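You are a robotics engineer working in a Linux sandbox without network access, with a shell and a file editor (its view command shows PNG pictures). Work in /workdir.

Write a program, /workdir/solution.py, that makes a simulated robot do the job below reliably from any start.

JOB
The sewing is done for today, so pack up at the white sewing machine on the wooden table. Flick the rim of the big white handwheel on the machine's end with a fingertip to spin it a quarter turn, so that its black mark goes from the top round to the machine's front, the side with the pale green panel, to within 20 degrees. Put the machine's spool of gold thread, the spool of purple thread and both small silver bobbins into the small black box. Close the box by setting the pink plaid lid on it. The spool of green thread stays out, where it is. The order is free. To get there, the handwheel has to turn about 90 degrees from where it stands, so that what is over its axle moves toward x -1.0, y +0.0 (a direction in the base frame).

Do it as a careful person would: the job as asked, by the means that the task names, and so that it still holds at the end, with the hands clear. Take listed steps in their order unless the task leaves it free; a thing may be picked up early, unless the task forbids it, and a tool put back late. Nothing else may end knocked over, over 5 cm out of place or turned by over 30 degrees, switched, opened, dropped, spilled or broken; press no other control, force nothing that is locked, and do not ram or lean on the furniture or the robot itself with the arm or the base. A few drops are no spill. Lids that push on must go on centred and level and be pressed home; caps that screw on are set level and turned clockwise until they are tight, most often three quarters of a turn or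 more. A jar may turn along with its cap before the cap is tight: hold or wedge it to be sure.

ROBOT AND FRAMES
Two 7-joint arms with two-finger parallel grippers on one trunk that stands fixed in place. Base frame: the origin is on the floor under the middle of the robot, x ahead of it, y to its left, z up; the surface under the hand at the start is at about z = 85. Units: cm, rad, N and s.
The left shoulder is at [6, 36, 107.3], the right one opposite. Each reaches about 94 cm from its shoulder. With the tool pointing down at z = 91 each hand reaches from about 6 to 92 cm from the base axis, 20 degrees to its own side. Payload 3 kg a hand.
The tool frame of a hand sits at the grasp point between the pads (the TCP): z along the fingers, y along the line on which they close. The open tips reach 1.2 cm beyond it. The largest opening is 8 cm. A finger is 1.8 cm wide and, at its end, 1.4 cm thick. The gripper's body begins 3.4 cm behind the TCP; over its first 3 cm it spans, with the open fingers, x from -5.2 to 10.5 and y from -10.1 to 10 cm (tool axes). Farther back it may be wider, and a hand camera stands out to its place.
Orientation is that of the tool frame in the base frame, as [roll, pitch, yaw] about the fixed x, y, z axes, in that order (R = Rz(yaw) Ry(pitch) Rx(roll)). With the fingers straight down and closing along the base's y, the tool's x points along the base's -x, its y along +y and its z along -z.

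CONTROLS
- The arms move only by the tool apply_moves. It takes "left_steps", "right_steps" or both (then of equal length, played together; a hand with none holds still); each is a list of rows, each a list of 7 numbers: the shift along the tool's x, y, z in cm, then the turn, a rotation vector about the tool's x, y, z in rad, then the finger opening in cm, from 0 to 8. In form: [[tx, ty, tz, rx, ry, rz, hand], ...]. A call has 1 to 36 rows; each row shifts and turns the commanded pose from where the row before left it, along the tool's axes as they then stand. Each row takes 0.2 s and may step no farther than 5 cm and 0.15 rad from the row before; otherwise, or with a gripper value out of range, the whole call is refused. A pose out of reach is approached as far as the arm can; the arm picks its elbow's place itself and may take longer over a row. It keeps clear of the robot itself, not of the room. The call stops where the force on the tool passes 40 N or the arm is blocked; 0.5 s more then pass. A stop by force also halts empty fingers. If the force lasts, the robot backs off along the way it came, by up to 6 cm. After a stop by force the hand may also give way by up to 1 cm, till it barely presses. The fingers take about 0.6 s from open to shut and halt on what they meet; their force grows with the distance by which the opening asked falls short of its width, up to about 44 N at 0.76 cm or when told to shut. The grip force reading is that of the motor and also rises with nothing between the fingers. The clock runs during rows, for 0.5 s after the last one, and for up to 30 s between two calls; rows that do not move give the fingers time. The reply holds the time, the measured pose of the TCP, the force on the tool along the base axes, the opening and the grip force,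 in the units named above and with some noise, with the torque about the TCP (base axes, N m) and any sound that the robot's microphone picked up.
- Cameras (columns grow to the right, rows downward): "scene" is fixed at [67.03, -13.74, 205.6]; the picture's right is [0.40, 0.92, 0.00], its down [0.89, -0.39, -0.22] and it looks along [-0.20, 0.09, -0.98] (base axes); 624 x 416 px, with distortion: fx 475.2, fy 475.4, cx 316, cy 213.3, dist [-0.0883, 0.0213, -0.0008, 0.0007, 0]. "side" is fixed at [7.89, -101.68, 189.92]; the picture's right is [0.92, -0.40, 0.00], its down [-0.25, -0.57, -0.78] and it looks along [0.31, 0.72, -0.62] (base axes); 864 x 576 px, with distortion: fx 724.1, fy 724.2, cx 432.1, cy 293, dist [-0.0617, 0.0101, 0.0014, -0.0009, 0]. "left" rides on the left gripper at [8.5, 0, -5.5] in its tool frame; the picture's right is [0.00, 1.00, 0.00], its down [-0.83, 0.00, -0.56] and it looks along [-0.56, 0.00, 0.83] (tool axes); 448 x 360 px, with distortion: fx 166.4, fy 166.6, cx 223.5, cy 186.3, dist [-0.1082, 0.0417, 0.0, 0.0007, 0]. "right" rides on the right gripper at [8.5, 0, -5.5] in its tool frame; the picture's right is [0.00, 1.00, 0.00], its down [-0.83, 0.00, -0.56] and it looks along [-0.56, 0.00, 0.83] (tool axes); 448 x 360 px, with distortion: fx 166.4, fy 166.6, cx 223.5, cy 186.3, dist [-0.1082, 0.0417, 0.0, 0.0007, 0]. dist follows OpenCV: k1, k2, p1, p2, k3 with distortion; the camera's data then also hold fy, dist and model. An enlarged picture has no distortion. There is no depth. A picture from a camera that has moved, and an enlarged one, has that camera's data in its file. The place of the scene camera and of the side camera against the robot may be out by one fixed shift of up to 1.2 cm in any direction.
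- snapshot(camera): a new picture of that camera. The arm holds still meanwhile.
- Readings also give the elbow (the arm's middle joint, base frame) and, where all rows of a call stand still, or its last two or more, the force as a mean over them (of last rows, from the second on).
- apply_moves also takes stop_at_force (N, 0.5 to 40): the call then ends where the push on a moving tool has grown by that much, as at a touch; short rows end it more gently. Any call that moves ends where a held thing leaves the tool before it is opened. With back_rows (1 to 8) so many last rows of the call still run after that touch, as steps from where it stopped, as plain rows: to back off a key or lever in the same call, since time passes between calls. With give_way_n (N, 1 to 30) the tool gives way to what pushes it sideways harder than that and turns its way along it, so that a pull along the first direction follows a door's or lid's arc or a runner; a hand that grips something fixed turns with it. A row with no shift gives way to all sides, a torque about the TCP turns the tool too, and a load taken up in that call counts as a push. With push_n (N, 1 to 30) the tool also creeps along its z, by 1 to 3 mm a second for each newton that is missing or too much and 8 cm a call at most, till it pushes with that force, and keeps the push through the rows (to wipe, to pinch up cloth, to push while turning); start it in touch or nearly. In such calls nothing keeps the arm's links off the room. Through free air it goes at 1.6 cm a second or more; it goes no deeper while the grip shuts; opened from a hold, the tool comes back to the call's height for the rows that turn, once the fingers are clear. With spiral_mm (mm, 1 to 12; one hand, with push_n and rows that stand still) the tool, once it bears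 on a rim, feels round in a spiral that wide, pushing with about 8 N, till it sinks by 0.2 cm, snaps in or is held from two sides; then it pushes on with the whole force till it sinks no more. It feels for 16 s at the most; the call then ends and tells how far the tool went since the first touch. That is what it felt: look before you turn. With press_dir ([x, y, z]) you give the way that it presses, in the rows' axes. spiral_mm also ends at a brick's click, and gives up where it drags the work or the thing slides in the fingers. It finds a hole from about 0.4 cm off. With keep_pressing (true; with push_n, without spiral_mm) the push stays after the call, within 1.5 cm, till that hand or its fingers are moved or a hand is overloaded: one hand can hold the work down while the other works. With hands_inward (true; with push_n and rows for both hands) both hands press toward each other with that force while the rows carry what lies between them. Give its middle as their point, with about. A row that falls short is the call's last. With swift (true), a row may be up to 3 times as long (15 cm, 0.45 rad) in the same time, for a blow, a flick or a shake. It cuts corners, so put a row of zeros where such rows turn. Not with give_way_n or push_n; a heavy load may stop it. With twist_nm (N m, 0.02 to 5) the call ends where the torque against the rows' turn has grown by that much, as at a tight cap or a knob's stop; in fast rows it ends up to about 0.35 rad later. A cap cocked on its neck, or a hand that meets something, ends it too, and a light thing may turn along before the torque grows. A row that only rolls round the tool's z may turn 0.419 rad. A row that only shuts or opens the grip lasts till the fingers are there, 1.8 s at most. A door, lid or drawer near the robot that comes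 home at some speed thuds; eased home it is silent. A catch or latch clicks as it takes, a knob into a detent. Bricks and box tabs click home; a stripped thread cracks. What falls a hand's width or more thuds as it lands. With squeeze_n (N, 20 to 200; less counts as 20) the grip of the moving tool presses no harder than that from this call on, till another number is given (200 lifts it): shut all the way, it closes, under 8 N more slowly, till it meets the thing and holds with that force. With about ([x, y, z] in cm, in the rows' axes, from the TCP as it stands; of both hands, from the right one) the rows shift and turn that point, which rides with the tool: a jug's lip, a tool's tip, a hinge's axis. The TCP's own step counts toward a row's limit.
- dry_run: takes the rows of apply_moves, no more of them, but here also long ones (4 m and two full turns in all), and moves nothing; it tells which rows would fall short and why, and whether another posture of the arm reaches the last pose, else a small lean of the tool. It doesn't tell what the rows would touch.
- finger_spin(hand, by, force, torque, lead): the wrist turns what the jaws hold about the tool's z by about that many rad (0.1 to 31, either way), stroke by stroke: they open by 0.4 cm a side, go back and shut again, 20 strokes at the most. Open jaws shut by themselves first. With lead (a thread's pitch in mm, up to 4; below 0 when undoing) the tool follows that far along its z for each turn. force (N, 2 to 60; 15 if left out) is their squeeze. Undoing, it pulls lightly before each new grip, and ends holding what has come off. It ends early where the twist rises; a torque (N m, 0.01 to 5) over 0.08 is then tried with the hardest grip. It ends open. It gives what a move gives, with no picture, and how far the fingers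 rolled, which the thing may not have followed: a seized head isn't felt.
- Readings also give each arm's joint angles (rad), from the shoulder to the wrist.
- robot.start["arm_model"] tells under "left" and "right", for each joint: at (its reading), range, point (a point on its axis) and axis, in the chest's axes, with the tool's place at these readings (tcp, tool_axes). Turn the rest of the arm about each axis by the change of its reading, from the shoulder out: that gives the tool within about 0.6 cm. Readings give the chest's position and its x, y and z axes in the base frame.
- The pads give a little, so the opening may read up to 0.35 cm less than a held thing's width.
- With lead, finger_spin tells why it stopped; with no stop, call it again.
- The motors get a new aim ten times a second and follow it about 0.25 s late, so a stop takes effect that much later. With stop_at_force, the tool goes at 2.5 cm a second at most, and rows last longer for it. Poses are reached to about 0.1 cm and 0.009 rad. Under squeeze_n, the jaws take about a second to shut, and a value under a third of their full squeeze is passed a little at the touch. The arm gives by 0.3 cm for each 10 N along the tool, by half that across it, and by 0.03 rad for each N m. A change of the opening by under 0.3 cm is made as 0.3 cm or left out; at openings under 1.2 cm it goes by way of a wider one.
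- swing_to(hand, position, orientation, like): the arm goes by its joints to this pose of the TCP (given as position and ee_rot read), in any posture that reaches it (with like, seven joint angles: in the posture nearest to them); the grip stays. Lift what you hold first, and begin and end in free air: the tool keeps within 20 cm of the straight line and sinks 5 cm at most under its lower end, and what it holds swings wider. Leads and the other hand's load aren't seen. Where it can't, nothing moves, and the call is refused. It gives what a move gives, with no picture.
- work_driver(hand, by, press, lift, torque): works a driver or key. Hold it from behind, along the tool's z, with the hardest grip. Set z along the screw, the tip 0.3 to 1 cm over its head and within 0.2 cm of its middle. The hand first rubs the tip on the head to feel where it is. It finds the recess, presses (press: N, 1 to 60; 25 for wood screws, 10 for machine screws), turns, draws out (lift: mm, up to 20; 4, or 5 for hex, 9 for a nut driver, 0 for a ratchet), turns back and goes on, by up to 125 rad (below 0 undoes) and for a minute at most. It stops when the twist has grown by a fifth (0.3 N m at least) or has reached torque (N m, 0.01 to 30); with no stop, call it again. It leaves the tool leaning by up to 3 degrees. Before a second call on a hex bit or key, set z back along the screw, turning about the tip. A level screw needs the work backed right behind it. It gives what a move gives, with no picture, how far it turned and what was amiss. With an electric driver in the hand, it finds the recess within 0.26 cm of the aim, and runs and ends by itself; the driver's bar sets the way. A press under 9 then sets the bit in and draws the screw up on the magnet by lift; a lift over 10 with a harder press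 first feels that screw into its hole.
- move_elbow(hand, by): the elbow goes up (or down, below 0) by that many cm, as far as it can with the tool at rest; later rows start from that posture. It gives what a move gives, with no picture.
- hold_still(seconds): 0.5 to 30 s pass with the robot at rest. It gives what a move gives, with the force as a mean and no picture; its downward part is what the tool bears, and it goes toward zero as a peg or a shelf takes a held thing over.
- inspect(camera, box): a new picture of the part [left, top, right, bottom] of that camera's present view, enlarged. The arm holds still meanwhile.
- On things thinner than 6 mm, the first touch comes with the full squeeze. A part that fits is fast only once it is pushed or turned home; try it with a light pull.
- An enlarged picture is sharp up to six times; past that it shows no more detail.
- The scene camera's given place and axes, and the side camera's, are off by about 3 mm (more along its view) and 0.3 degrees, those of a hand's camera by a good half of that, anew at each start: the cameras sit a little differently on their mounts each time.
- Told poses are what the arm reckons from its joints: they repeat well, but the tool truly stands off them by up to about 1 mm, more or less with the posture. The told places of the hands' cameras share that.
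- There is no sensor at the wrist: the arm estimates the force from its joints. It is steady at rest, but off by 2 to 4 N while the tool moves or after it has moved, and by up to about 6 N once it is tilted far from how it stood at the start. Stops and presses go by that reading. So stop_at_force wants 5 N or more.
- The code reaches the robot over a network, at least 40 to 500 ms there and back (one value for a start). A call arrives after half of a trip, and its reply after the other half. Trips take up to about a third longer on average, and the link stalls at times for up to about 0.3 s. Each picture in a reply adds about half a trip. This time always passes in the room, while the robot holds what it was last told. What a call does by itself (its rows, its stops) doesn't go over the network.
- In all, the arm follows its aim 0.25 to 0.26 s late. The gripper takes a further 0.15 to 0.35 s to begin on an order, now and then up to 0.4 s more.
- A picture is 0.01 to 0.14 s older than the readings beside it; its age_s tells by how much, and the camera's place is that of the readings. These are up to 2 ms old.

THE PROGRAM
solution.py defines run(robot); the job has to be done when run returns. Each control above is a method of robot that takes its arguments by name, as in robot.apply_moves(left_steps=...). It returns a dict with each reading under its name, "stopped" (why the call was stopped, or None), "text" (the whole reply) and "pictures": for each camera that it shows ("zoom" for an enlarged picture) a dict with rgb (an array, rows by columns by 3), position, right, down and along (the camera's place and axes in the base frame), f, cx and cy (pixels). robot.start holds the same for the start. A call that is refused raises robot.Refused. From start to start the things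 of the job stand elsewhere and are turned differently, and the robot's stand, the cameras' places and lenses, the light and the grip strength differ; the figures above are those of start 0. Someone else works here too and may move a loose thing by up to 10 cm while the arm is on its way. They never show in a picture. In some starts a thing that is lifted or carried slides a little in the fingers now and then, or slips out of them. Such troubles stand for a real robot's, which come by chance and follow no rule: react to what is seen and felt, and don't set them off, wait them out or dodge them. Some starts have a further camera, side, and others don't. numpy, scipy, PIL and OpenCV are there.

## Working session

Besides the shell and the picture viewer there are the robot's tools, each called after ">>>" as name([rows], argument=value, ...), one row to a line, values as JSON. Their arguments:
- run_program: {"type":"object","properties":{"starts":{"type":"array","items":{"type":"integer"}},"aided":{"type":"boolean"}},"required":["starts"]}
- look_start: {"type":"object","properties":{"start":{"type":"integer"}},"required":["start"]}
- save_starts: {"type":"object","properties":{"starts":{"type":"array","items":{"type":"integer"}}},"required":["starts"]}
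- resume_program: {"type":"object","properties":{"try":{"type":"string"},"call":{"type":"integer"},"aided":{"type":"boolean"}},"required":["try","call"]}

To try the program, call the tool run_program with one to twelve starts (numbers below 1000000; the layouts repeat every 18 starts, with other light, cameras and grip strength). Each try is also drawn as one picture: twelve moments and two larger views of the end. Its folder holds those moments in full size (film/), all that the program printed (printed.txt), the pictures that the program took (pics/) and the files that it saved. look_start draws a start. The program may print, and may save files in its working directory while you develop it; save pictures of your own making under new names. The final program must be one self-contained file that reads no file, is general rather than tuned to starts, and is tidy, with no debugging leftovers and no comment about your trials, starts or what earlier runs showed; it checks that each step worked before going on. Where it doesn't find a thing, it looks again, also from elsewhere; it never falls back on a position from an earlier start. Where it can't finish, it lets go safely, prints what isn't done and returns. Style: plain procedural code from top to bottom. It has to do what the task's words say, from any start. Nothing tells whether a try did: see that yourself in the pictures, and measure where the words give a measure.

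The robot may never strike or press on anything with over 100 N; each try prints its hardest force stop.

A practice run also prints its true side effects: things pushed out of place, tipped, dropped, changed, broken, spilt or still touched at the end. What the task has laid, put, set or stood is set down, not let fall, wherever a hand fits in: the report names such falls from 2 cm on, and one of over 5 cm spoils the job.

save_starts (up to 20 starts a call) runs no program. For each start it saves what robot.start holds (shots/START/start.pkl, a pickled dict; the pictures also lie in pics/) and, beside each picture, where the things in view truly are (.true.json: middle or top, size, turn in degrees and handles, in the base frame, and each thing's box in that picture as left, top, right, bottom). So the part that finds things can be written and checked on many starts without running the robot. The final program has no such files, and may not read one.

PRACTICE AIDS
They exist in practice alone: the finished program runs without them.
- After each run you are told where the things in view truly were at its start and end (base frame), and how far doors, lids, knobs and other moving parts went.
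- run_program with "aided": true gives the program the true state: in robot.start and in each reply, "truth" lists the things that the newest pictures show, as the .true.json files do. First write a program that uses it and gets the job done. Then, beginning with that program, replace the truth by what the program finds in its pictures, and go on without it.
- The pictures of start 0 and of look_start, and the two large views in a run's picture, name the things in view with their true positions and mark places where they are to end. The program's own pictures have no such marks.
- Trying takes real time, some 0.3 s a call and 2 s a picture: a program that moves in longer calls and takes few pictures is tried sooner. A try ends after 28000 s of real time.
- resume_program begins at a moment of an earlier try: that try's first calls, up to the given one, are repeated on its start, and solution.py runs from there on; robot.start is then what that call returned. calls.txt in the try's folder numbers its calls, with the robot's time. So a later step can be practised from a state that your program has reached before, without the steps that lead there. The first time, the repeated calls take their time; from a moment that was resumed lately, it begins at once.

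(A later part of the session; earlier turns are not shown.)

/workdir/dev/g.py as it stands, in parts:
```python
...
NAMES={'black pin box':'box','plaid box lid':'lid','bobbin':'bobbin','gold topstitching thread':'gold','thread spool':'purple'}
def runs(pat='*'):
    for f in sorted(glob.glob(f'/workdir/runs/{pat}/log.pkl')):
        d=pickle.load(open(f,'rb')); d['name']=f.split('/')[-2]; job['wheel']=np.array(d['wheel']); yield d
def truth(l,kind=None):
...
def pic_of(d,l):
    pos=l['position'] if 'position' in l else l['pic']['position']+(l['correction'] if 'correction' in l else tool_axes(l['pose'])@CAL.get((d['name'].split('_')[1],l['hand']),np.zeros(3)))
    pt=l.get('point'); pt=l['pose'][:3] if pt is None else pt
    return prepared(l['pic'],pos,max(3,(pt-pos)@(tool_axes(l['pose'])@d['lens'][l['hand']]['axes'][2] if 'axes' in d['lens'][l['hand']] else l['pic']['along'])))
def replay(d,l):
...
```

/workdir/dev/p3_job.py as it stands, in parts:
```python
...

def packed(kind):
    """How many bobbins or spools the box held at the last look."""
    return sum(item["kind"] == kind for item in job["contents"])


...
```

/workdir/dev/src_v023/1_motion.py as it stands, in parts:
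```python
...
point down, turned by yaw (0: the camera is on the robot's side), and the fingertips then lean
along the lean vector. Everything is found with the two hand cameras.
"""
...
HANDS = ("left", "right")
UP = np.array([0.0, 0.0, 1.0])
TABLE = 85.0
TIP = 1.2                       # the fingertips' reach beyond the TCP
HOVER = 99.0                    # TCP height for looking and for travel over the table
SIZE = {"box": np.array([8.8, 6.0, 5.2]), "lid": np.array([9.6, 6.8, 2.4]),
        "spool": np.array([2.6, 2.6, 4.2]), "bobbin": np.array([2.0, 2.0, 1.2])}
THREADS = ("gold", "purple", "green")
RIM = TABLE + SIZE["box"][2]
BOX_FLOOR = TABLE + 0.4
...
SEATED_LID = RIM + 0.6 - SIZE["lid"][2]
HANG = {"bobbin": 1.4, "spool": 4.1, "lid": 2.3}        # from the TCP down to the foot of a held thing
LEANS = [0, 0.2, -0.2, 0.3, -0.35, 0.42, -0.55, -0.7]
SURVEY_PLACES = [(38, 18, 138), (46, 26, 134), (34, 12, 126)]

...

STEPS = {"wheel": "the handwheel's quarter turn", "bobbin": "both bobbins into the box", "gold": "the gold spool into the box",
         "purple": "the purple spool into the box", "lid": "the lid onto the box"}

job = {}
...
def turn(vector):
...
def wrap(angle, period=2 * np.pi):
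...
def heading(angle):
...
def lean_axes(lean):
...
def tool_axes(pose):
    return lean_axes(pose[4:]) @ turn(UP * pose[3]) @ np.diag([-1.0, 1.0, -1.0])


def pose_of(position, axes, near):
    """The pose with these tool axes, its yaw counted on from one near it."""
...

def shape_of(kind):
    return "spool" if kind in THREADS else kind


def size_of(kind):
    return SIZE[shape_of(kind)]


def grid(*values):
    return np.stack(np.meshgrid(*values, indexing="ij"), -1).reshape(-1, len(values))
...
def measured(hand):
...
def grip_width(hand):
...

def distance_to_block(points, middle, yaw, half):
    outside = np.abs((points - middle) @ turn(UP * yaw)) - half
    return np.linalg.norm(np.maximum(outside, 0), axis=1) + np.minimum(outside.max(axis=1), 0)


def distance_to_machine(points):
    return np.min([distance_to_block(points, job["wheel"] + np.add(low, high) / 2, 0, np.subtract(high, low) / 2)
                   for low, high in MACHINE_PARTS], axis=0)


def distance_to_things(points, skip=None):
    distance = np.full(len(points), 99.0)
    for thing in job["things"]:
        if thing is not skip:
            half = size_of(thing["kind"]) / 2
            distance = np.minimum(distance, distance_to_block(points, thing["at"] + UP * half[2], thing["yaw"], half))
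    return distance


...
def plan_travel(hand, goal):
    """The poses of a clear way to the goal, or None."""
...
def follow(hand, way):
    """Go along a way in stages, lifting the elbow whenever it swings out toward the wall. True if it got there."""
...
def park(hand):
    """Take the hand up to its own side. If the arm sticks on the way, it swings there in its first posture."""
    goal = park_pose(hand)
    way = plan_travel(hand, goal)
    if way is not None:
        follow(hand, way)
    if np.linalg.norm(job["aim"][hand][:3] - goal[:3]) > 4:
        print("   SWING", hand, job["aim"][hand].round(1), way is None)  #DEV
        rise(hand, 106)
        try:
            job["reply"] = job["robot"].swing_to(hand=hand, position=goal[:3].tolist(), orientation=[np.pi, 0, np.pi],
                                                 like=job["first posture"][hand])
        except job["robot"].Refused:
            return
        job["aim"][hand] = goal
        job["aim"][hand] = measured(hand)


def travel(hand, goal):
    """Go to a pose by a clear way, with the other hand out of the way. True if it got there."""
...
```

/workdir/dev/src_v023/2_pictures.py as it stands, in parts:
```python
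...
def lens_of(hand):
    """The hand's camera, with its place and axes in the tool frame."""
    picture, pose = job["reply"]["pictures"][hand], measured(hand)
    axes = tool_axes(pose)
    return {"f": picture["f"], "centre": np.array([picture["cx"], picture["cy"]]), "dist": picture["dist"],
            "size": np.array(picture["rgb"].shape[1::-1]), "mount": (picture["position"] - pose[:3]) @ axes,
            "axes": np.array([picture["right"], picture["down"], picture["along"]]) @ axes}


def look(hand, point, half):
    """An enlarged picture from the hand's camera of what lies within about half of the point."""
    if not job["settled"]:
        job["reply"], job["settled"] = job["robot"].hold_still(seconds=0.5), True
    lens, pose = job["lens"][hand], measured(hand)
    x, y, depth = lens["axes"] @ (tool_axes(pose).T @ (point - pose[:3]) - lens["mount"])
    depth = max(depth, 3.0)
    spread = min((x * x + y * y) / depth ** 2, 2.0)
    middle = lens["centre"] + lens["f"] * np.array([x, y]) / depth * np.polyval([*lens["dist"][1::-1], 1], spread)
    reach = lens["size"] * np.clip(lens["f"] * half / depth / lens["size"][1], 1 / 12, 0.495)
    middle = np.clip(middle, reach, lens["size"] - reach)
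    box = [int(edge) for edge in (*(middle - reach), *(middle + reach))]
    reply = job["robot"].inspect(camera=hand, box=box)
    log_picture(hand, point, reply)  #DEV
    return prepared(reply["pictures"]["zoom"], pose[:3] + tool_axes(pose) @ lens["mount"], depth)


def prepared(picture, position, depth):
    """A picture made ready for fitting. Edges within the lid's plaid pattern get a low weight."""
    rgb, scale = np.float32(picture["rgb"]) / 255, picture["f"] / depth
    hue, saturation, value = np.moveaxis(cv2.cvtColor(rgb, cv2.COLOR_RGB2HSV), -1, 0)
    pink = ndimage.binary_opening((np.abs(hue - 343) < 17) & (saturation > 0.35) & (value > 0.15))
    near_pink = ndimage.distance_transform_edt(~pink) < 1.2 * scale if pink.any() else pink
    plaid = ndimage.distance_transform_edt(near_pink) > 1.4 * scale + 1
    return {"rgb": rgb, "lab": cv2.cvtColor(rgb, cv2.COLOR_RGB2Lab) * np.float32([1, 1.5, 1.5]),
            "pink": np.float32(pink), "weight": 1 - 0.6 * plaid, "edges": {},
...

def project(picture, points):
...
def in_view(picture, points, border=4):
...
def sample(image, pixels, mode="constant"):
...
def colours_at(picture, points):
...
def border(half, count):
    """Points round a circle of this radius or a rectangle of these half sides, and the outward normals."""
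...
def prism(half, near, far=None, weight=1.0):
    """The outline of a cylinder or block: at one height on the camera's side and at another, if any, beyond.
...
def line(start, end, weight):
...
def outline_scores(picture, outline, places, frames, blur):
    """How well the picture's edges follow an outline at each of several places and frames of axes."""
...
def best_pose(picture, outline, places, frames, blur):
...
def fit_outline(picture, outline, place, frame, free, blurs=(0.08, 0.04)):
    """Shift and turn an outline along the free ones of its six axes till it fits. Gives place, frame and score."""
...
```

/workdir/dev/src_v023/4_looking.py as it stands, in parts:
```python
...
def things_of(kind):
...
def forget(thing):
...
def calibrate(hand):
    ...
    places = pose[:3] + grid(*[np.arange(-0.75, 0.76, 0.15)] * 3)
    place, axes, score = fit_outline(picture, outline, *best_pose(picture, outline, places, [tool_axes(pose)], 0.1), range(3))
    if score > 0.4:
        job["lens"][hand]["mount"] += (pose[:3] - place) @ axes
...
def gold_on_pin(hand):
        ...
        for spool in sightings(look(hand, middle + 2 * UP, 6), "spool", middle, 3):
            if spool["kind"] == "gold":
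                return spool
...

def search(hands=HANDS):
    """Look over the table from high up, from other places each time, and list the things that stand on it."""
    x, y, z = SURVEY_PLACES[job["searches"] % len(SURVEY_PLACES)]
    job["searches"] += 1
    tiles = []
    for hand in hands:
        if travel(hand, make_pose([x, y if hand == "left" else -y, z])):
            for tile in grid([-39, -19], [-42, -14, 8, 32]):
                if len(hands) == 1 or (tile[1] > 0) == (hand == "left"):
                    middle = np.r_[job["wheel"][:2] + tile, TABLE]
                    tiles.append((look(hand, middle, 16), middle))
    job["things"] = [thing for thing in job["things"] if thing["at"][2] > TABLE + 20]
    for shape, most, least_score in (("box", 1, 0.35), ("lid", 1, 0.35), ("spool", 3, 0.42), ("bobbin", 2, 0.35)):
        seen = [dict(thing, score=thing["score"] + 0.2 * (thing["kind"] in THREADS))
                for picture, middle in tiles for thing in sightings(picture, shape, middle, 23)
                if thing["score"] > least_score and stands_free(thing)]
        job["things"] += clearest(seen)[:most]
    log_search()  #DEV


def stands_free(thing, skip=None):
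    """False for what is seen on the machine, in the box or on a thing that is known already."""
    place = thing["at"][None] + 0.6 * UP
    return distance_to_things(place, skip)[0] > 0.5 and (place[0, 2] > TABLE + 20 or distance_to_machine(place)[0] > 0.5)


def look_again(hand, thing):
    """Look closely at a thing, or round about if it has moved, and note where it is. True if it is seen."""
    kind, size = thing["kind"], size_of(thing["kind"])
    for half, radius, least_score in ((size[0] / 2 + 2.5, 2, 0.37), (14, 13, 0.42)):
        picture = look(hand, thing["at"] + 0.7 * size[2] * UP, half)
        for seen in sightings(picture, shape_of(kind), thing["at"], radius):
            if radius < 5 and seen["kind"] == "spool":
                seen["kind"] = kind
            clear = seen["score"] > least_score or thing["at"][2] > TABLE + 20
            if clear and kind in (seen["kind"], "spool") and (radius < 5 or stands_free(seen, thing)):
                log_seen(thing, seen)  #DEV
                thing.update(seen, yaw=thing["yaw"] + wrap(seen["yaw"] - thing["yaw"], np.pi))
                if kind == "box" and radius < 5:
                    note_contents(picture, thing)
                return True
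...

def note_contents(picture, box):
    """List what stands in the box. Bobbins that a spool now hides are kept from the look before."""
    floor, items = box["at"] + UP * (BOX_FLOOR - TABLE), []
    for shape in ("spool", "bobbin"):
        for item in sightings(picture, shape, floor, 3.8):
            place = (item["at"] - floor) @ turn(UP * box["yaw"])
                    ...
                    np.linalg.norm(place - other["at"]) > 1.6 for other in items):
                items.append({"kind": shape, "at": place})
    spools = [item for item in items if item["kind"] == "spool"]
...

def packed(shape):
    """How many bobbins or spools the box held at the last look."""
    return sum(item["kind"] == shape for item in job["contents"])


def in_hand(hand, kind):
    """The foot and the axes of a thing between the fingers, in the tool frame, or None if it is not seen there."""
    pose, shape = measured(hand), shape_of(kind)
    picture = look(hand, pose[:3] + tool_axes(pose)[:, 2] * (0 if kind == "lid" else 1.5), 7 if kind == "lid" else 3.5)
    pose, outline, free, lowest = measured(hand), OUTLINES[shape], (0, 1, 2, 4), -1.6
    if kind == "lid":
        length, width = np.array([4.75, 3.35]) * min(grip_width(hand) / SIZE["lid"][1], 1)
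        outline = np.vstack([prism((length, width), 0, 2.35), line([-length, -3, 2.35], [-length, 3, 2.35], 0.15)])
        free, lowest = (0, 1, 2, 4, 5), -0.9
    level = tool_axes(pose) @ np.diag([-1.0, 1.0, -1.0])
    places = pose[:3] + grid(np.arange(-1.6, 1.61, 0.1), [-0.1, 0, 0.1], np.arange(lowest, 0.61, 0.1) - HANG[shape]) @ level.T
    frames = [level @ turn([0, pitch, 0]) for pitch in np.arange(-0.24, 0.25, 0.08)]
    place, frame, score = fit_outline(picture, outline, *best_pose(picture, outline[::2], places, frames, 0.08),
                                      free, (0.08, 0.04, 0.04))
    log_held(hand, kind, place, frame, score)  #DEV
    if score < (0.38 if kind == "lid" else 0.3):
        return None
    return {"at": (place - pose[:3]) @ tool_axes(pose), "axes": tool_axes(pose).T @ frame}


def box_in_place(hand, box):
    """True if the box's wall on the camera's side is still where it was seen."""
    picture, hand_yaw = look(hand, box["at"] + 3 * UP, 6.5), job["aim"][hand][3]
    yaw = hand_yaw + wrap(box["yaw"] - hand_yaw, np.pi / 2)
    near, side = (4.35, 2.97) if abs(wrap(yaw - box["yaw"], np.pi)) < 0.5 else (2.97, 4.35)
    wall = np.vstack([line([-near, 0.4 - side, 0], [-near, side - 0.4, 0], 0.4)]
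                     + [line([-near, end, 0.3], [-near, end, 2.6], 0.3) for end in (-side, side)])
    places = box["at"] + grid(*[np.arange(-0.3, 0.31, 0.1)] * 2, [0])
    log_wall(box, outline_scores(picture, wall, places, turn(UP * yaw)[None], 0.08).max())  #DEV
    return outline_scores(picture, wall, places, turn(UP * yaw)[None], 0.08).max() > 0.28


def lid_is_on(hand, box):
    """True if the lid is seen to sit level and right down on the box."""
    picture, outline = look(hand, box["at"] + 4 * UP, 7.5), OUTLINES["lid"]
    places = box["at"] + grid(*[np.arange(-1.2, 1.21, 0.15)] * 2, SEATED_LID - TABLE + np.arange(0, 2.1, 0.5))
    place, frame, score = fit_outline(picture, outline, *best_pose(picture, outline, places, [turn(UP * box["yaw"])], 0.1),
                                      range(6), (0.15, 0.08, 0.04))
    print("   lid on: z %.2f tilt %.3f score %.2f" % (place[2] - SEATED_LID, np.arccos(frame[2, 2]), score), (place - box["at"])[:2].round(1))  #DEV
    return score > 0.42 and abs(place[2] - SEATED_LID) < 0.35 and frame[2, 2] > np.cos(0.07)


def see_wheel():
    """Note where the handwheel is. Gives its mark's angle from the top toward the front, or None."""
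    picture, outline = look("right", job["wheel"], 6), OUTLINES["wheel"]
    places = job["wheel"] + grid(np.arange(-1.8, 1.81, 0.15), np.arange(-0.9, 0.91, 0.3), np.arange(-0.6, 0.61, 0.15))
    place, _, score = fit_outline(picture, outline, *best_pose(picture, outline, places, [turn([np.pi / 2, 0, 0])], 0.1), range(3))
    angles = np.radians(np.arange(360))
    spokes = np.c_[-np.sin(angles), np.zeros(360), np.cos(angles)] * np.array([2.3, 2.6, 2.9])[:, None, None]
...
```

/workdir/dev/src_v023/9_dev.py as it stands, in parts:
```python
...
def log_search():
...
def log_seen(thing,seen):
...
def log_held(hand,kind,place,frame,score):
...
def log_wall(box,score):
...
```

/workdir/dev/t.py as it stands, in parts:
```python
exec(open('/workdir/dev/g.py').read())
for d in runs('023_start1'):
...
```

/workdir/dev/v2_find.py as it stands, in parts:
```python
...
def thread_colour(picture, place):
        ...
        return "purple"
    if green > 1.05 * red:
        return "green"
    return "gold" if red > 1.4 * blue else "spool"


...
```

View /workdir/v/a.png

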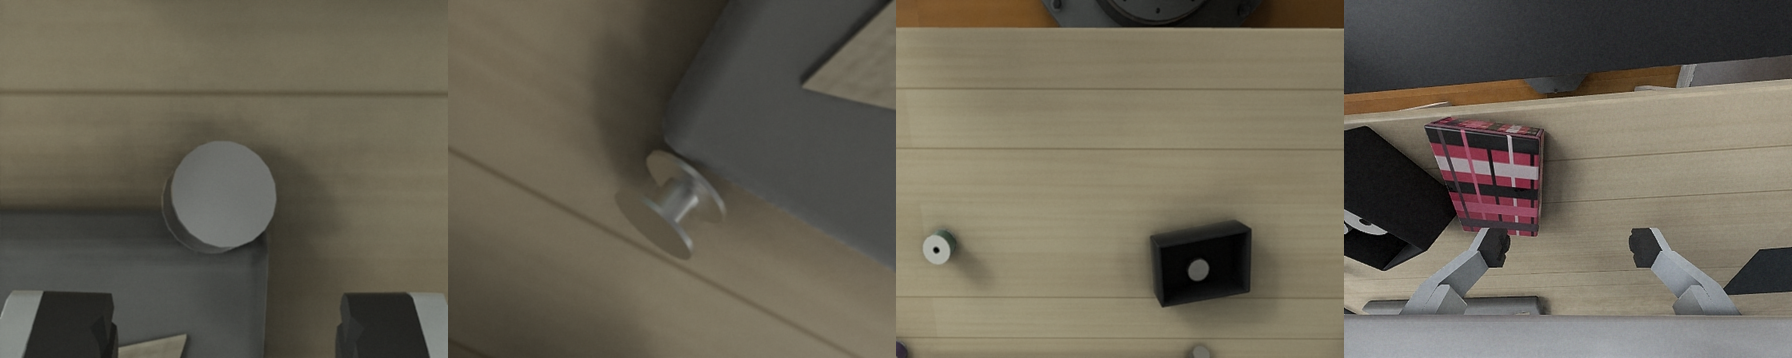

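```bash
cd /workdir && python - <<'EOF'
import re
def sub(f,a,b,n=1):
    s=open(f).read(); assert s.count(a)>=1,(f,a); 
    if n==1: assert s.count(a)==1,(f,a,s.count(a))
    open(f,'w').write(s.replace(a,b))
f='src/1_motion.py'
sub(f,'''along the lean vector. Everything is found with the two hand cameras.''','''along the lean vector. A thing has the place of its foot, a yaw and a lean in the same way.
Everything is found with the two hand cameras.''')
sub(f,'THREADS = ("gold", "purple", "green")\n','')
sub(f,'LEANS = [0, 0.2, -0.2, 0.3, -0.35, 0.42, -0.55, -0.7]','LEANS = [0, 0.2, -0.2, 0.3, -0.35, 0.42, -0.55, -0.7, 0.6, 0.75, 0.9, 1.1, 1.3, 1.57]')
sub(f,'SURVEY_PLACES = [(38, 18, 138), (46, 26, 134), (34, 12, 126)]','SURVEY_POSES = [(38, 18, 138, 0, 0, 0), (50, 24, 134, 0, -0.3, 0), (34, 12, 126, 0, 0, 0)]')
sub(f,'''STEPS = {"wheel": "the handwheel's quarter turn", "bobbin": "both bobbins into the box", "gold": "the gold spool into the box",
         "purple": "the purple spool into the box", "lid": "the lid onto the box"}''','''STEPS = {"wheel": "the handwheel's quarter turn", "bobbin": "both bobbins into the box",
         "spool": "the gold and the purple spool into the box", "lid": "the lid onto the box"}''')
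sub(f,'''def shape_of(kind):
    return "spool" if kind in THREADS else kind


def size_of(kind):
    return SIZE[shape_of(kind)]


''','''def make_thing(kind, place, frame, score=0.0):
    pose = pose_of(place, frame @ FLIP, 0.0)
    return {"kind": kind, "at": pose[:3], "yaw": pose[3], "lean": pose[4:], "score": score, "thread": None}


def frame_of(thing):
    return lean_axes(thing["lean"]) @ turn(UP * thing["yaw"])


def middle_of(thing):
    return thing["at"] + frame_of(thing)[:, 2] * SIZE[thing["kind"]][2] / 2


def on_machine(thing):
    return thing["at"][2] > TABLE + 20


''')
sub(f,'UP = np.array([0.0, 0.0, 1.0])\n','UP = np.array([0.0, 0.0, 1.0])\nFLIP = np.diag([-1.0, 1.0, -1.0])       # from upright axes to those of a tool that points down\n')
sub(f,'turn(UP * pose[3]) @ np.diag([-1.0, 1.0, -1.0])','turn(UP * pose[3]) @ FLIP')
sub(f,'''def distance_to_block(points, middle, yaw, half):
    outside = np.abs((points - middle) @ turn(UP * yaw)) - half
''','''def distance_to_block(points, size):
    """The distance of points from a block round the origin; below 0 inside it."""
    outside = np.abs(points) - np.divide(size, 2)
''')
sub(f,'''distance_to_block(points, job["wheel"] + np.add(low, high) / 2, 0, np.subtract(high, low) / 2)''','''distance_to_block(points - job["wheel"] - np.add(low, high) / 2, np.subtract(high, low))''')
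sub(f,'''    distance = np.full(len(points), 99.0)
    for thing in job["things"]:
        if thing is not skip:
            half = size_of(thing["kind"]) / 2
            distance = np.minimum(distance, distance_to_block(points, thing["at"] + UP * half[2], thing["yaw"], half))
    return distance
''','''    distances = [distance_to_block((points - middle_of(thing)) @ frame_of(thing), SIZE[thing["kind"]])
                 for thing in job["things"] if thing is not skip]
    return np.min([np.full(len(points), 99.0), *distances], axis=0)
''')
sub(f,'''    way = plan_travel(hand, goal)
    if way is not None and follow(hand, way):
        return True
    print("   TRAVEL FAILED", hand, goal.round(1), way is None)  #DEV
    park(hand)
    way = plan_travel(hand, goal)
    return way is not None and follow(hand, way)
''','''    parked = False
    for _ in range(4):
        way = plan_travel(hand, goal)
        if way is not None and follow(hand, way):
            return True
        print("   TRAVEL FAILED", hand, goal.round(1), way is None)  #DEV
        if way is None or "left the tool" not in (job["reply"]["stopped"] or ""):
            if parked:
                break
            park(hand)
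            parked = True
    return False
''')

f='src/2_pictures.py'
sub(f,'''    """The hand's camera, with its place and axes in the tool frame."""
    picture, pose = job["reply"]["pictures"][hand], measured(hand)
    axes = tool_axes(pose)
''','''    """The hand's camera: its place and axes in the tool frame, and the gains that make the gripper's body grey."""
    picture, pose = job["reply"]["pictures"][hand], measured(hand)
    axes, grey = tool_axes(pose), np.median(picture["rgb"][-25:-3, 150:-150], axis=(0, 1))
''')
sub(f,'''picture["along"]]) @ axes}''','''picture["along"]]) @ axes,
            "gains": grey.min() / grey}''')
sub(f,'''pose[:3] + tool_axes(pose) @ lens["mount"], depth)''','''pose[:3] + tool_axes(pose) @ lens["mount"], depth, lens["gains"])''')
sub(f,'def prepared(picture, position, depth):','def prepared(picture, position, depth, gains):')
sub(f,'np.float32(picture["rgb"]) / 255,','np.float32(picture["rgb"] * gains / 255),')
EOF
python - <<'EOF'
s=open('/workdir/dev/g.py').read()
s=s.replace("d['name']=f.split('/')[-2];","d['name']=f.split('/')[-2]; gains(d);")
s=s.replace("def runs(","""def shape_of(k): return 'spool' if k in('gold','purple','green') else k
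def gains(d):
    for h in HANDS:
        if 'gains' not in d['lens'][h]:
            g=np.median(cv2.imread(f"/workdir/runs/{d['name']}/pics/000_{h}.png")[-25:-3,150:-150,::-1],axis=(0,1)); d['lens'][h]['gains']=g.min()/g
        if os.environ.get('NOWB'): d['lens'][h]['gains']=np.ones(3)
def runs(""")
s=s.replace("else l['pic']['along'])))","else l['pic']['along'])),d['lens'][l['hand']]['gains'])")
open('/workdir/dev/g.py','w').write(s)
EOF
```

```text
(no output)
```

```bash
cd /workdir && cat > src/3_recognise.py <<'EOF'


# ---------------------------------------------------------------- recognising things

FINGER_EDGES = [([0.82, 4.96, -0.33], [0.82, 4.96, 0.92]), ([0.82, 4.25, 1.05], [0.82, 5.3, 1.05]),
                ([0.6, 4.92, -0.48], [-0.8, 4.92, -0.48])]
OUTLINES = {
    "box": prism((4.37, 2.98), 0, 5.15),
    "lid": prism((4.75, 3.35), 0, 2.35),
    "spool": np.vstack([prism(1.3, 4.0, 4.2, 0.7), prism(0.33, 4.2, 4.2, 0.2), prism(1.13, 0.25, None, 0.3)]),
    "bobbin": np.vstack([prism(0.975, 1.15, 1.2), prism(0.975, 0, None, 0.3)]),
    "wheel": prism(3.55, -0.7, 0.8),
    "open fingers": np.vstack([line(*np.multiply(edge, [1, side, 1]), 1 / 6)
                               for side in (-1, 1) for edge in FINGER_EDGES])}
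LEAST_SCORE = {"box": 0.33, "lid": 0.33, "spool": 0.22, "bobbin": 0.25}


def hsv_at(picture, points):
    """Hue in degrees, saturation and value at these points."""
    colours = colours_at(picture, points)
    return np.moveaxis(cv2.cvtColor(colours.reshape(-1, 1, 3), cv2.COLOR_RGB2HSV).reshape(colours.shape), -1, 0)


def ring_at(places, radius, height, count=8):
    return np.asarray(places)[..., None, :] + border(radius, count)[0] + UP * height


def is_pink(picture, points):
    return sample(picture["pink"], project(picture, points)) > 0.5


def has_colours_of(picture, kind, places):
    """Which of these places show the colours that the top of a standing thing of this kind would have there."""
    radius, top = SIZE[kind][1] / 2, SIZE[kind][2]
    inner = ring_at(places, 0.65 * radius, top, 8 if radius < 2 else 24)
    if kind == "lid":
        return is_pink(picture, inner).mean(axis=-1) > 0.25
    _, saturation, value = hsv_at(picture, inner)
    if kind == "box":
        black = value < 0.17 * np.percentile(picture["rgb"][::4, ::4, 0], 85)
        return (black.mean(axis=-1) > 0.2) & (is_pink(picture, inner).mean(axis=-1) < 0.1)
    _, outer_saturation, outer_value = hsv_at(picture, ring_at(places, radius + 0.5, top))
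    middle, plain = hsv_at(picture, places + UP * top)[2], np.median(value, axis=-1)
    if kind == "spool":
        return (np.median(saturation, axis=-1) < 0.3) & (plain > 0.2) & (np.ptp(value, axis=-1) < 0.6 * plain)
    apart = (outer_saturation - saturation > 0.03) | (value > 1.5 * outer_value)
    return (apart.mean(axis=-1) > 0.6) & (np.ptp(value, axis=-1) < 0.5 * plain) & (middle > 0.75 * plain)


def thread_colour(picture, place, frame):
    """The colour of the thread on a spool, or None if the end that faces the camera hides it."""
    eye = (picture["position"] - place) @ frame
    seen_below = 4.0 - 0.2 * max(eye[2] - 4.0, 0) / max(np.linalg.norm(eye[:2]) - 1.3, 0.01)
    if seen_below < 1.5:
        return None
    angles, heights = grid(np.linspace(-0.7, 0.7, 5), np.linspace(0.3, 0.7, 3) * seen_below).T
    spots = np.c_[1.15 * heading(np.arctan2(eye[1], eye[0]) + angles).T, heights]
    red, green, blue = np.median(colours_at(picture, place + spots @ frame.T), axis=0)
    if blue > 1.15 * green and red > green:
        return "purple"
    if green > 1.08 * red:
        return "green"
    return "gold" if red > 1.8 * blue else None


def sighting(picture, kind, place, frame, score):
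    thread = thread_colour(picture, place, frame) if kind == "spool" else None
    return dict(make_thing(kind, place, frame, score), thread=thread)


def clearest(things):
    """The things by their scores, without those that overlap a clearer one."""
    kept = []
    for thing in sorted(things, key=lambda thing: -thing["score"] - 0.2 * bool(thing["thread"])):
        if all(np.linalg.norm(middle_of(thing) - middle_of(other)) > 0.75 * SIZE[thing["kind"]][1] for other in kept):
            kept.append(thing)
    return kept


def sightings(picture, kind, around, radius):
    """The things of a kind that stand level with a place and within a radius of it, the clearest first."""
    size, outline = SIZE[kind], OUTLINES[kind]
    step, yaws, free = (0.2, [0.0], (0, 1)) if size[0] < 4 else (0.4, np.arange(30) * np.pi / 30, (0, 1, 5))
    places = around + grid(*[np.arange(-radius, radius + 0.01, step)] * 2, [0])
    places = places[in_view(picture, places + UP * size[2], 12)]
    places = places[has_colours_of(picture, kind, places)] if len(places) else places
    if not len(places):
        return []
    frames = [turn(UP * yaw) for yaw in yaws]
    scores = np.array([4 * outline_scores(picture, outline[::4], places, frame[None], 0.6 * step) for frame in frames])
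    found = []
    for _ in range(5):
        which, where = np.unravel_index(scores.argmax(), scores.shape)
        if scores[which, where] < 0.7 * LEAST_SCORE[kind]:
            break
        scores[:, np.linalg.norm(places - places[where], axis=1) < 0.9] = 0
        place, frame, _ = fit_outline(picture, outline, places[where], frames[which], free, [step / 2])
        nearby = place + grid(*[np.linspace(-2.5, 2.5, 21) * step] * 2, [0])
        place, frame = best_pose(picture, outline, nearby, [frame], 0.06)
        place, frame, score = fit_outline(picture, outline, place, frame, free, [0.04])
        if score > LEAST_SCORE[kind] and has_colours_of(picture, kind, place):
            found.append(sighting(picture, kind, place, frame, score))
    return clearest(found)
EOF
cat > dev/e_col.py <<'EOF'
exec(open('/workdir/dev/g.py').read())
# thread colours after white balance
R=collections.defaultdict(list)
def col(picture,place,frame=np.eye(3)):
    eye = (picture["position"] - place) @ frame
    seen_below = 4.0 - 0.2 * max(eye[2] - 4.0, 0) / max(np.linalg.norm(eye[:2]) - 1.3, 0.01)
    if seen_below < 1.5: return None
    angles, heights = grid(np.linspace(-0.7, 0.7, 5), np.linspace(0.3, 0.7, 3) * seen_below).T
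    spots = np.c_[1.15 * heading(np.arctan2(eye[1], eye[0]) + angles).T, heights]
    return np.median(colours_at(picture, place + spots @ frame.T), axis=0)
for d in runs(sys.argv[1]):
    for i,l in enumerate(d['log']):
        if l['tag'] not in('look_again','search','gold_on_pin'): continue
        T=[t for t in truth(l,'spool') if t['tilt']<3 and abs(t['at'][2]-85.4)>0.2 and np.linalg.norm(t['centre']-l['pose'][:3])>3]
        if not T: continue
        pic=pic_of(d,l)
        for t in T:
            if not in_view(pic,t['centre'],20): continue
            p,F,s=fit_outline(pic,OUTLINES['spool'],t['at'],np.eye(3),(0,1),[0.08,0.04])
            c=col(pic,p)
            if c is None or s<0.25: continue
            k=t['kind'] if t['kind']=='gold' or np.linalg.norm(t['at'][:2]-job['wheel'][:2]-[-34,-32])>2 else 'green'
            R[k].append([c[0]/c[1],c[2]/c[1],c[0]/c[2],c.max()])
            if thread_colour(pic,p,F)!=k: print(d['name'],i,k,thread_colour(pic,p,F),c,round(s,2))
for k,v in R.items(): print(k,len(v),'r/g b/g r/b val\n',np.percentile(v,[0,5,50,95,100],axis=0))
EOF
python dev/e_col.py '02[0-3]*'
```

```text
021_start0 45 gold None [0.4  0.35 0.28] 0.29
021_start0 46 gold None [0.43 0.38 0.34] 0.33
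021_start0 57 gold None [0.41 0.35 0.28] 0.28
021_start0 58 gold None [0.37 0.34 0.29] 0.31
021_start0 69 gold None [0.4  0.35 0.28] 0.29
021_start0 70 gold None [0.36 0.33 0.27] 0.3
021_start0 81 gold None [0.4  0.34 0.28] 0.29
021_start0 82 gold None [0.37 0.33 0.28] 0.31
021_start0 93 gold None [0.39 0.33 0.27] 0.29
021_start0 94 gold None [0.39 0.35 0.29] 0.32
021_start0 105 gold None [0.38 0.32 0.26] 0.29
021_start0 106 gold None [0.38 0.33 0.28] 0.32
021_start0 117 gold None [0.4  0.35 0.28] 0.3
021_start0 118 gold None [0.36 0.32 0.27] 0.31
021_start0 129 gold None [0.4  0.34 0.28] 0.3
021_start0 130 gold None [0.42 0.38 0.32] 0.31
021_start0 157 gold None [0.42 0.37 0.29] 0.3
021_start0 158 gold None [0.38 0.34 0.29] 0.31
021_start0 169 gold None [0.4  0.35 0.28] 0.3
021_start0 170 gold None [0.36 0.33 0.28] 0.3
021_start0 181 gold None [0.38 0.33 0.26] 0.29
021_start0 182 gold None [0.35 0.32 0.26] 0.3
021_start0 193 gold None [0.38 0.33 0.26] 0.28
021_start0 194 gold None [0.41 0.36 0.31] 0.32
021_start0 205 gold None [0.41 0.35 0.29] 0.3
021_start0 206 gold None [0.39 0.35 0.3 ] 0.31
021_start0 217 gold None [0.38 0.33 0.27] 0.29
021_start0 218 gold None [0.41 0.36 0.3 ] 0.31
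021_start0 229 gold None [0.38 0.33 0.26] 0.29
021_start0 230 gold None [0.33 0.29 0.25] 0.3
021_start0 241 gold None [0.38 0.33 0.27] 0.29
021_start0 242 gold None [0.35 0.32 0.27] 0.29
022_start0 33 gold None [0.4  0.34 0.27] 0.3
022_start0 34 gold None [0.38 0.32 0.25] 0.34
023_start11 59 gold None [0.34 0.28 0.2 ] 0.59
023_start11 61 gold None [0.32 0.26 0.18] 0.59
023_start13 34 gold None [0.3  0.25 0.2 ] 0.27
023_start13 35 gold None [0.31 0.26 0.2 ] 0.33
023_start15 8 purple None [0.25 0.24 0.26] 0.64
023_start16 36 gold None [0.31 0.25 0.18] 0.62
023_start16 37 gold None [0.33 0.27 0.19] 0.64
023_start16 38 gold None [0.3  0.24 0.18] 0.64
023_start16 40 purple None [0.39 0.37 0.39] 0.68
023_start16 41 purple None [0.35 0.33 0.34] 0.67
023_start16 42 purple None [0.37 0.33 0.37] 0.67
023_start8 9 purple None [0.37 0.36 0.37] 0.59
gold 146 r/g b/g r/b val
 [[1.09 0.4  1.27 0.25]
 [1.12 0.42 1.33 0.28]
 [1.29 0.6  2.12 0.38]
 [1.36 0.84 3.22 0.47]
 [1.37 0.88 3.44 0.54]]
purple 122 r/g b/g r/b val
 [[1.04 1.04 0.77 0.14]
 [1.08 1.15 0.83 0.17]
 [1.19 1.33 0.9  0.29]
 [1.33 1.56 0.97 0.47]
 [1.77 2.29 1.01 0.52]]
green 48 r/g b/g r/b val
 [[0.43 0.49 0.84 0.13]
 [0.45 0.5  0.92 0.13]
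 [0.76 0.75 1.03 0.22]
 [0.82 0.81 1.08 0.31]
 [0.86 0.82 1.1  0.34]]
```

```bash
cd /workdir && python - <<'EOF'
def sub(f,a,b):
    s=open(f).read(); assert s.count(a)==1,(f,a,s.count(a))
    open(f,'w').write(s.replace(a,b))
sub('src/3_recognise.py','''    if blue > 1.15 * green and red > green:
        return "purple"
    if green > 1.08 * red:
        return "green"
    return "gold" if red > 1.8 * blue else None
''','''    if green > 1.05 * red:
        return "green"
    return "purple" if blue > green else "gold"
''')
f='src/4_looking.py'
sub(f,'''    place, axes, score = fit_outline(picture, outline, *best_pose(picture, outline, places, [tool_axes(pose)], 0.1), range(3))
''','''    place, axes = best_pose(picture, outline, places, [tool_axes(pose)], 0.1)
    place, axes, score = fit_outline(picture, outline, place, axes, range(3))
''')
sub(f,'if spool["kind"] == "gold":','if spool["thread"] == "gold":')
s=open(f).read()
a=s.index('def search('); b=s.index('def note_contents')
s=s[:a]+'''def search(hands=HANDS):
    """Look over the table from high up, from other places each time, and list the things that stand on it."""
    pose, tiles, known = np.array(SURVEY_POSES[job["searches"] % len(SURVEY_POSES)], float), [], job["things"]
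    job["searches"] += 1
    for hand in hands:
        if travel(hand, pose * [1, 1 if hand == "left" else -1, 1, 1, 1, 1]):
            for tile in grid([-39, -19], [-42, -14, 8, 32]):
                if len(hands) == 1 or (tile[1] > 0) == (hand == "left"):
                    middle = np.r_[job["wheel"][:2] + tile, TABLE]
                    tiles.append((look(hand, middle, 16), middle))
    job["things"] = [thing for thing in known if on_machine(thing)]
    for kind, most, least_score in (("box", 1, 0.35), ("lid", 1, 0.35), ("spool", 3, 0.42), ("bobbin", 2, 0.35)):
        seen = clearest(thing for picture, middle in tiles for thing in sightings(picture, kind, middle, 23)
                        if thing["score"] > least_score and stands_free(thing))
        job["things"] += seen[:most] or [thing for thing in known if thing["kind"] == kind == "box"]
    for spool in things_of("spool"):
        for before in known:
            if np.linalg.norm(before["at"] - spool["at"]) < 1:
                spool["thread"] = spool["thread"] or before["thread"]
    log_search()  #DEV


def stands_free(thing, skip=None):
    """False for what is seen in the machine, in the box or on a thing that is known already."""
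    place = thing["at"][None] + 0.6 * frame_of(thing)[:, 2]
    return distance_to_things(place, skip)[0] > 0.5 and (on_machine(thing) or distance_to_machine(place)[0] > 0.5)


def look_again(hand, thing):
    """Look closely at a thing, or round about if it has moved, and note where it is. True if it is seen."""
    kind = thing["kind"]
    for half, radius, least_score in ((SIZE[kind][0] / 2 + 2.5, 2, 0.37), (14, 13, 0.42)):
        picture, near = look(hand, middle_of(thing) + 0.2 * SIZE[kind][2] * UP, half), radius < 5
        for seen in sightings(picture, kind, thing["at"], radius):
            same = near or (stands_free(seen, thing) and thing["thread"] in (None, seen["thread"]))
            if same and (seen["score"] > least_score or on_machine(thing)):
                log_seen(thing, seen)  #DEV
                thing.update(seen, yaw=thing["yaw"] + wrap(seen["yaw"] - thing["yaw"], np.pi),
                             thread=seen["thread"] or thing["thread"])
                if kind == "box" and near:
                    note_contents(picture, thing)
                return True
    print("   GONE", kind, thing["at"].round(1), job["reply"]["time"])  #DEV
    forget(thing)
    return False


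'''+s[b:]
open(f,'w').write(s)
sub(f,'''    for shape in ("spool", "bobbin"):
        for item in sightings(picture, shape, floor, 3.8):''','''    for kind in ("spool", "bobbin"):
        for item in sightings(picture, kind, floor, 3.8):''')
sub(f,'items.append({"kind": shape, "at": place})','items.append({"kind": kind, "at": place})')
sub(f,'def packed(shape):','def packed(kind):')
sub(f,'item["kind"] == shape for item in job["contents"])','item["kind"] == kind for item in job["contents"])')
s=open(f).read()
a=s.index('def in_hand('); b=s.index('def see_wheel')
s=s[:a]+'''def in_hand(hand, kind):
    """The foot and the axes of a thing between the fingers, in the tool frame, or None if it is not seen there."""
    pose, (beyond, half) = measured(hand), (0, 7) if kind == "lid" else (1.5, 3.5)
    picture = look(hand, pose[:3] + tool_axes(pose)[:, 2] * beyond, half)
    pose, outline, free, lowest = measured(hand), OUTLINES[kind], (0, 1, 2, 4), -1.6
    if kind == "lid":
        length, width = np.array([4.75, 3.35]) * min(grip_width(hand) / SIZE["lid"][1], 1)
        outline = np.vstack([prism((length, width), 0, 2.35), line([-length, -3, 2.35], [-length, 3, 2.35], 0.15)])
        free, lowest = (0, 1, 2, 4, 5), -0.9
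    level = tool_axes(pose) @ FLIP
    shifts = grid(np.arange(-1.6, 1.61, 0.1), [-0.1, 0, 0.1], np.arange(lowest, 0.61, 0.1) - HANG[kind])
    frames = [level @ turn([0, pitch, 0]) for pitch in np.arange(-0.24, 0.25, 0.08)]
    place, frame = best_pose(picture, outline[::2], pose[:3] + shifts @ level.T, frames, 0.08)
    place, frame, score = fit_outline(picture, outline, place, frame, free, (0.08, 0.04, 0.04))
    log_held(hand, kind, place, frame, score)  #DEV
    if score < (0.38 if kind == "lid" else 0.3):
        return None
    return {"at": (place - pose[:3]) @ tool_axes(pose), "axes": tool_axes(pose).T @ frame}


def box_in_place(hand, box, within=0.3):
    """True if the box's wall on the camera's side is still where it was seen."""
    picture, hand_yaw = look(hand, box["at"] + 3 * UP, 6.5), job["aim"][hand][3]
    yaw = hand_yaw + wrap(box["yaw"] - hand_yaw, np.pi / 2)
    near, side = (4.35, 2.97) if abs(wrap(yaw - box["yaw"], np.pi)) < 0.5 else (2.97, 4.35)
    wall = np.vstack([line([-near, 0.4 - side, 0], [-near, side - 0.4, 0], 0.4)]
                     + [line([-near, end, 0.3], [-near, end, 2.6], 0.3) for end in (-side, side)])
    places = box["at"] + grid(*[np.arange(-within, within + 0.01, 0.1)] * 2, [0])
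    log_wall(box, outline_scores(picture, wall, places, turn(UP * yaw)[None], 0.08).max())  #DEV
    return outline_scores(picture, wall, places, turn(UP * yaw)[None], 0.08).max() > 0.28


def lid_is_on(hand, box):
    """True if the lid is seen to sit level and right down on the box."""
    picture, outline = look(hand, box["at"] + 4 * UP, 7.5), OUTLINES["lid"]
    places = box["at"] + grid(*[np.arange(-1.2, 1.21, 0.15)] * 2, SEATED_LID - TABLE + np.arange(0, 2.1, 0.5))
    place, frame = best_pose(picture, outline, places, [frame_of(box)], 0.1)
    place, frame, score = fit_outline(picture, outline, place, frame, range(6), (0.15, 0.08, 0.04))
    print("   lid on: z %.2f tilt %.3f score %.2f" % (place[2] - SEATED_LID, np.arccos(frame[2, 2]), score), (place - box["at"])[:2].round(1))  #DEV
    return score > 0.42 and abs(place[2] - SEATED_LID) < 0.35 and frame[2, 2] > np.cos(0.07)


'''+s[b:]
open(f,'w').write(s)
sub(f,'''    places = job["wheel"] + grid(np.arange(-1.8, 1.81, 0.15), np.arange(-0.9, 0.91, 0.3), np.arange(-0.6, 0.61, 0.15))
    place, _, score = fit_outline(picture, outline, *best_pose(picture, outline, places, [turn([np.pi / 2, 0, 0])], 0.1), range(3))
''','''    shifts = grid(np.arange(-1.8, 1.81, 0.15), np.arange(-0.9, 0.91, 0.3), np.arange(-0.6, 0.61, 0.15))
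    place, frame = best_pose(picture, outline, job["wheel"] + shifts, [turn([np.pi / 2, 0, 0])], 0.1)
    place, _, score = fit_outline(picture, outline, place, frame, range(3))
''')
EOF
grep -n "wheel [-0-9]" runs/02[23]*/printed.txt | awk '{print $1,$3}' | tr '\n' ' ' | sed 's/runs\///g; s/\/printed.txt:[0-9]*://g'
```

```text
022_start0 -3 022_start0 96 022_start14 -3 022_start14 90 022_start22 -3 022_start22 96 022_start3 -2 022_start3 94 023_start1 -3 023_start1 87 023_start11 -2 023_start11 97 023_start12 -3 023_start12 90 023_start13 -2 023_start13 97 023_start15 -3 023_start15 96 023_start16 -3 023_start16 100 023_start16 91 023_start22 -3 023_start22 92 023_start5 -2 023_start5 45 023_start5 83 023_start8 -3 023_start8 102 023_start8 90 
```

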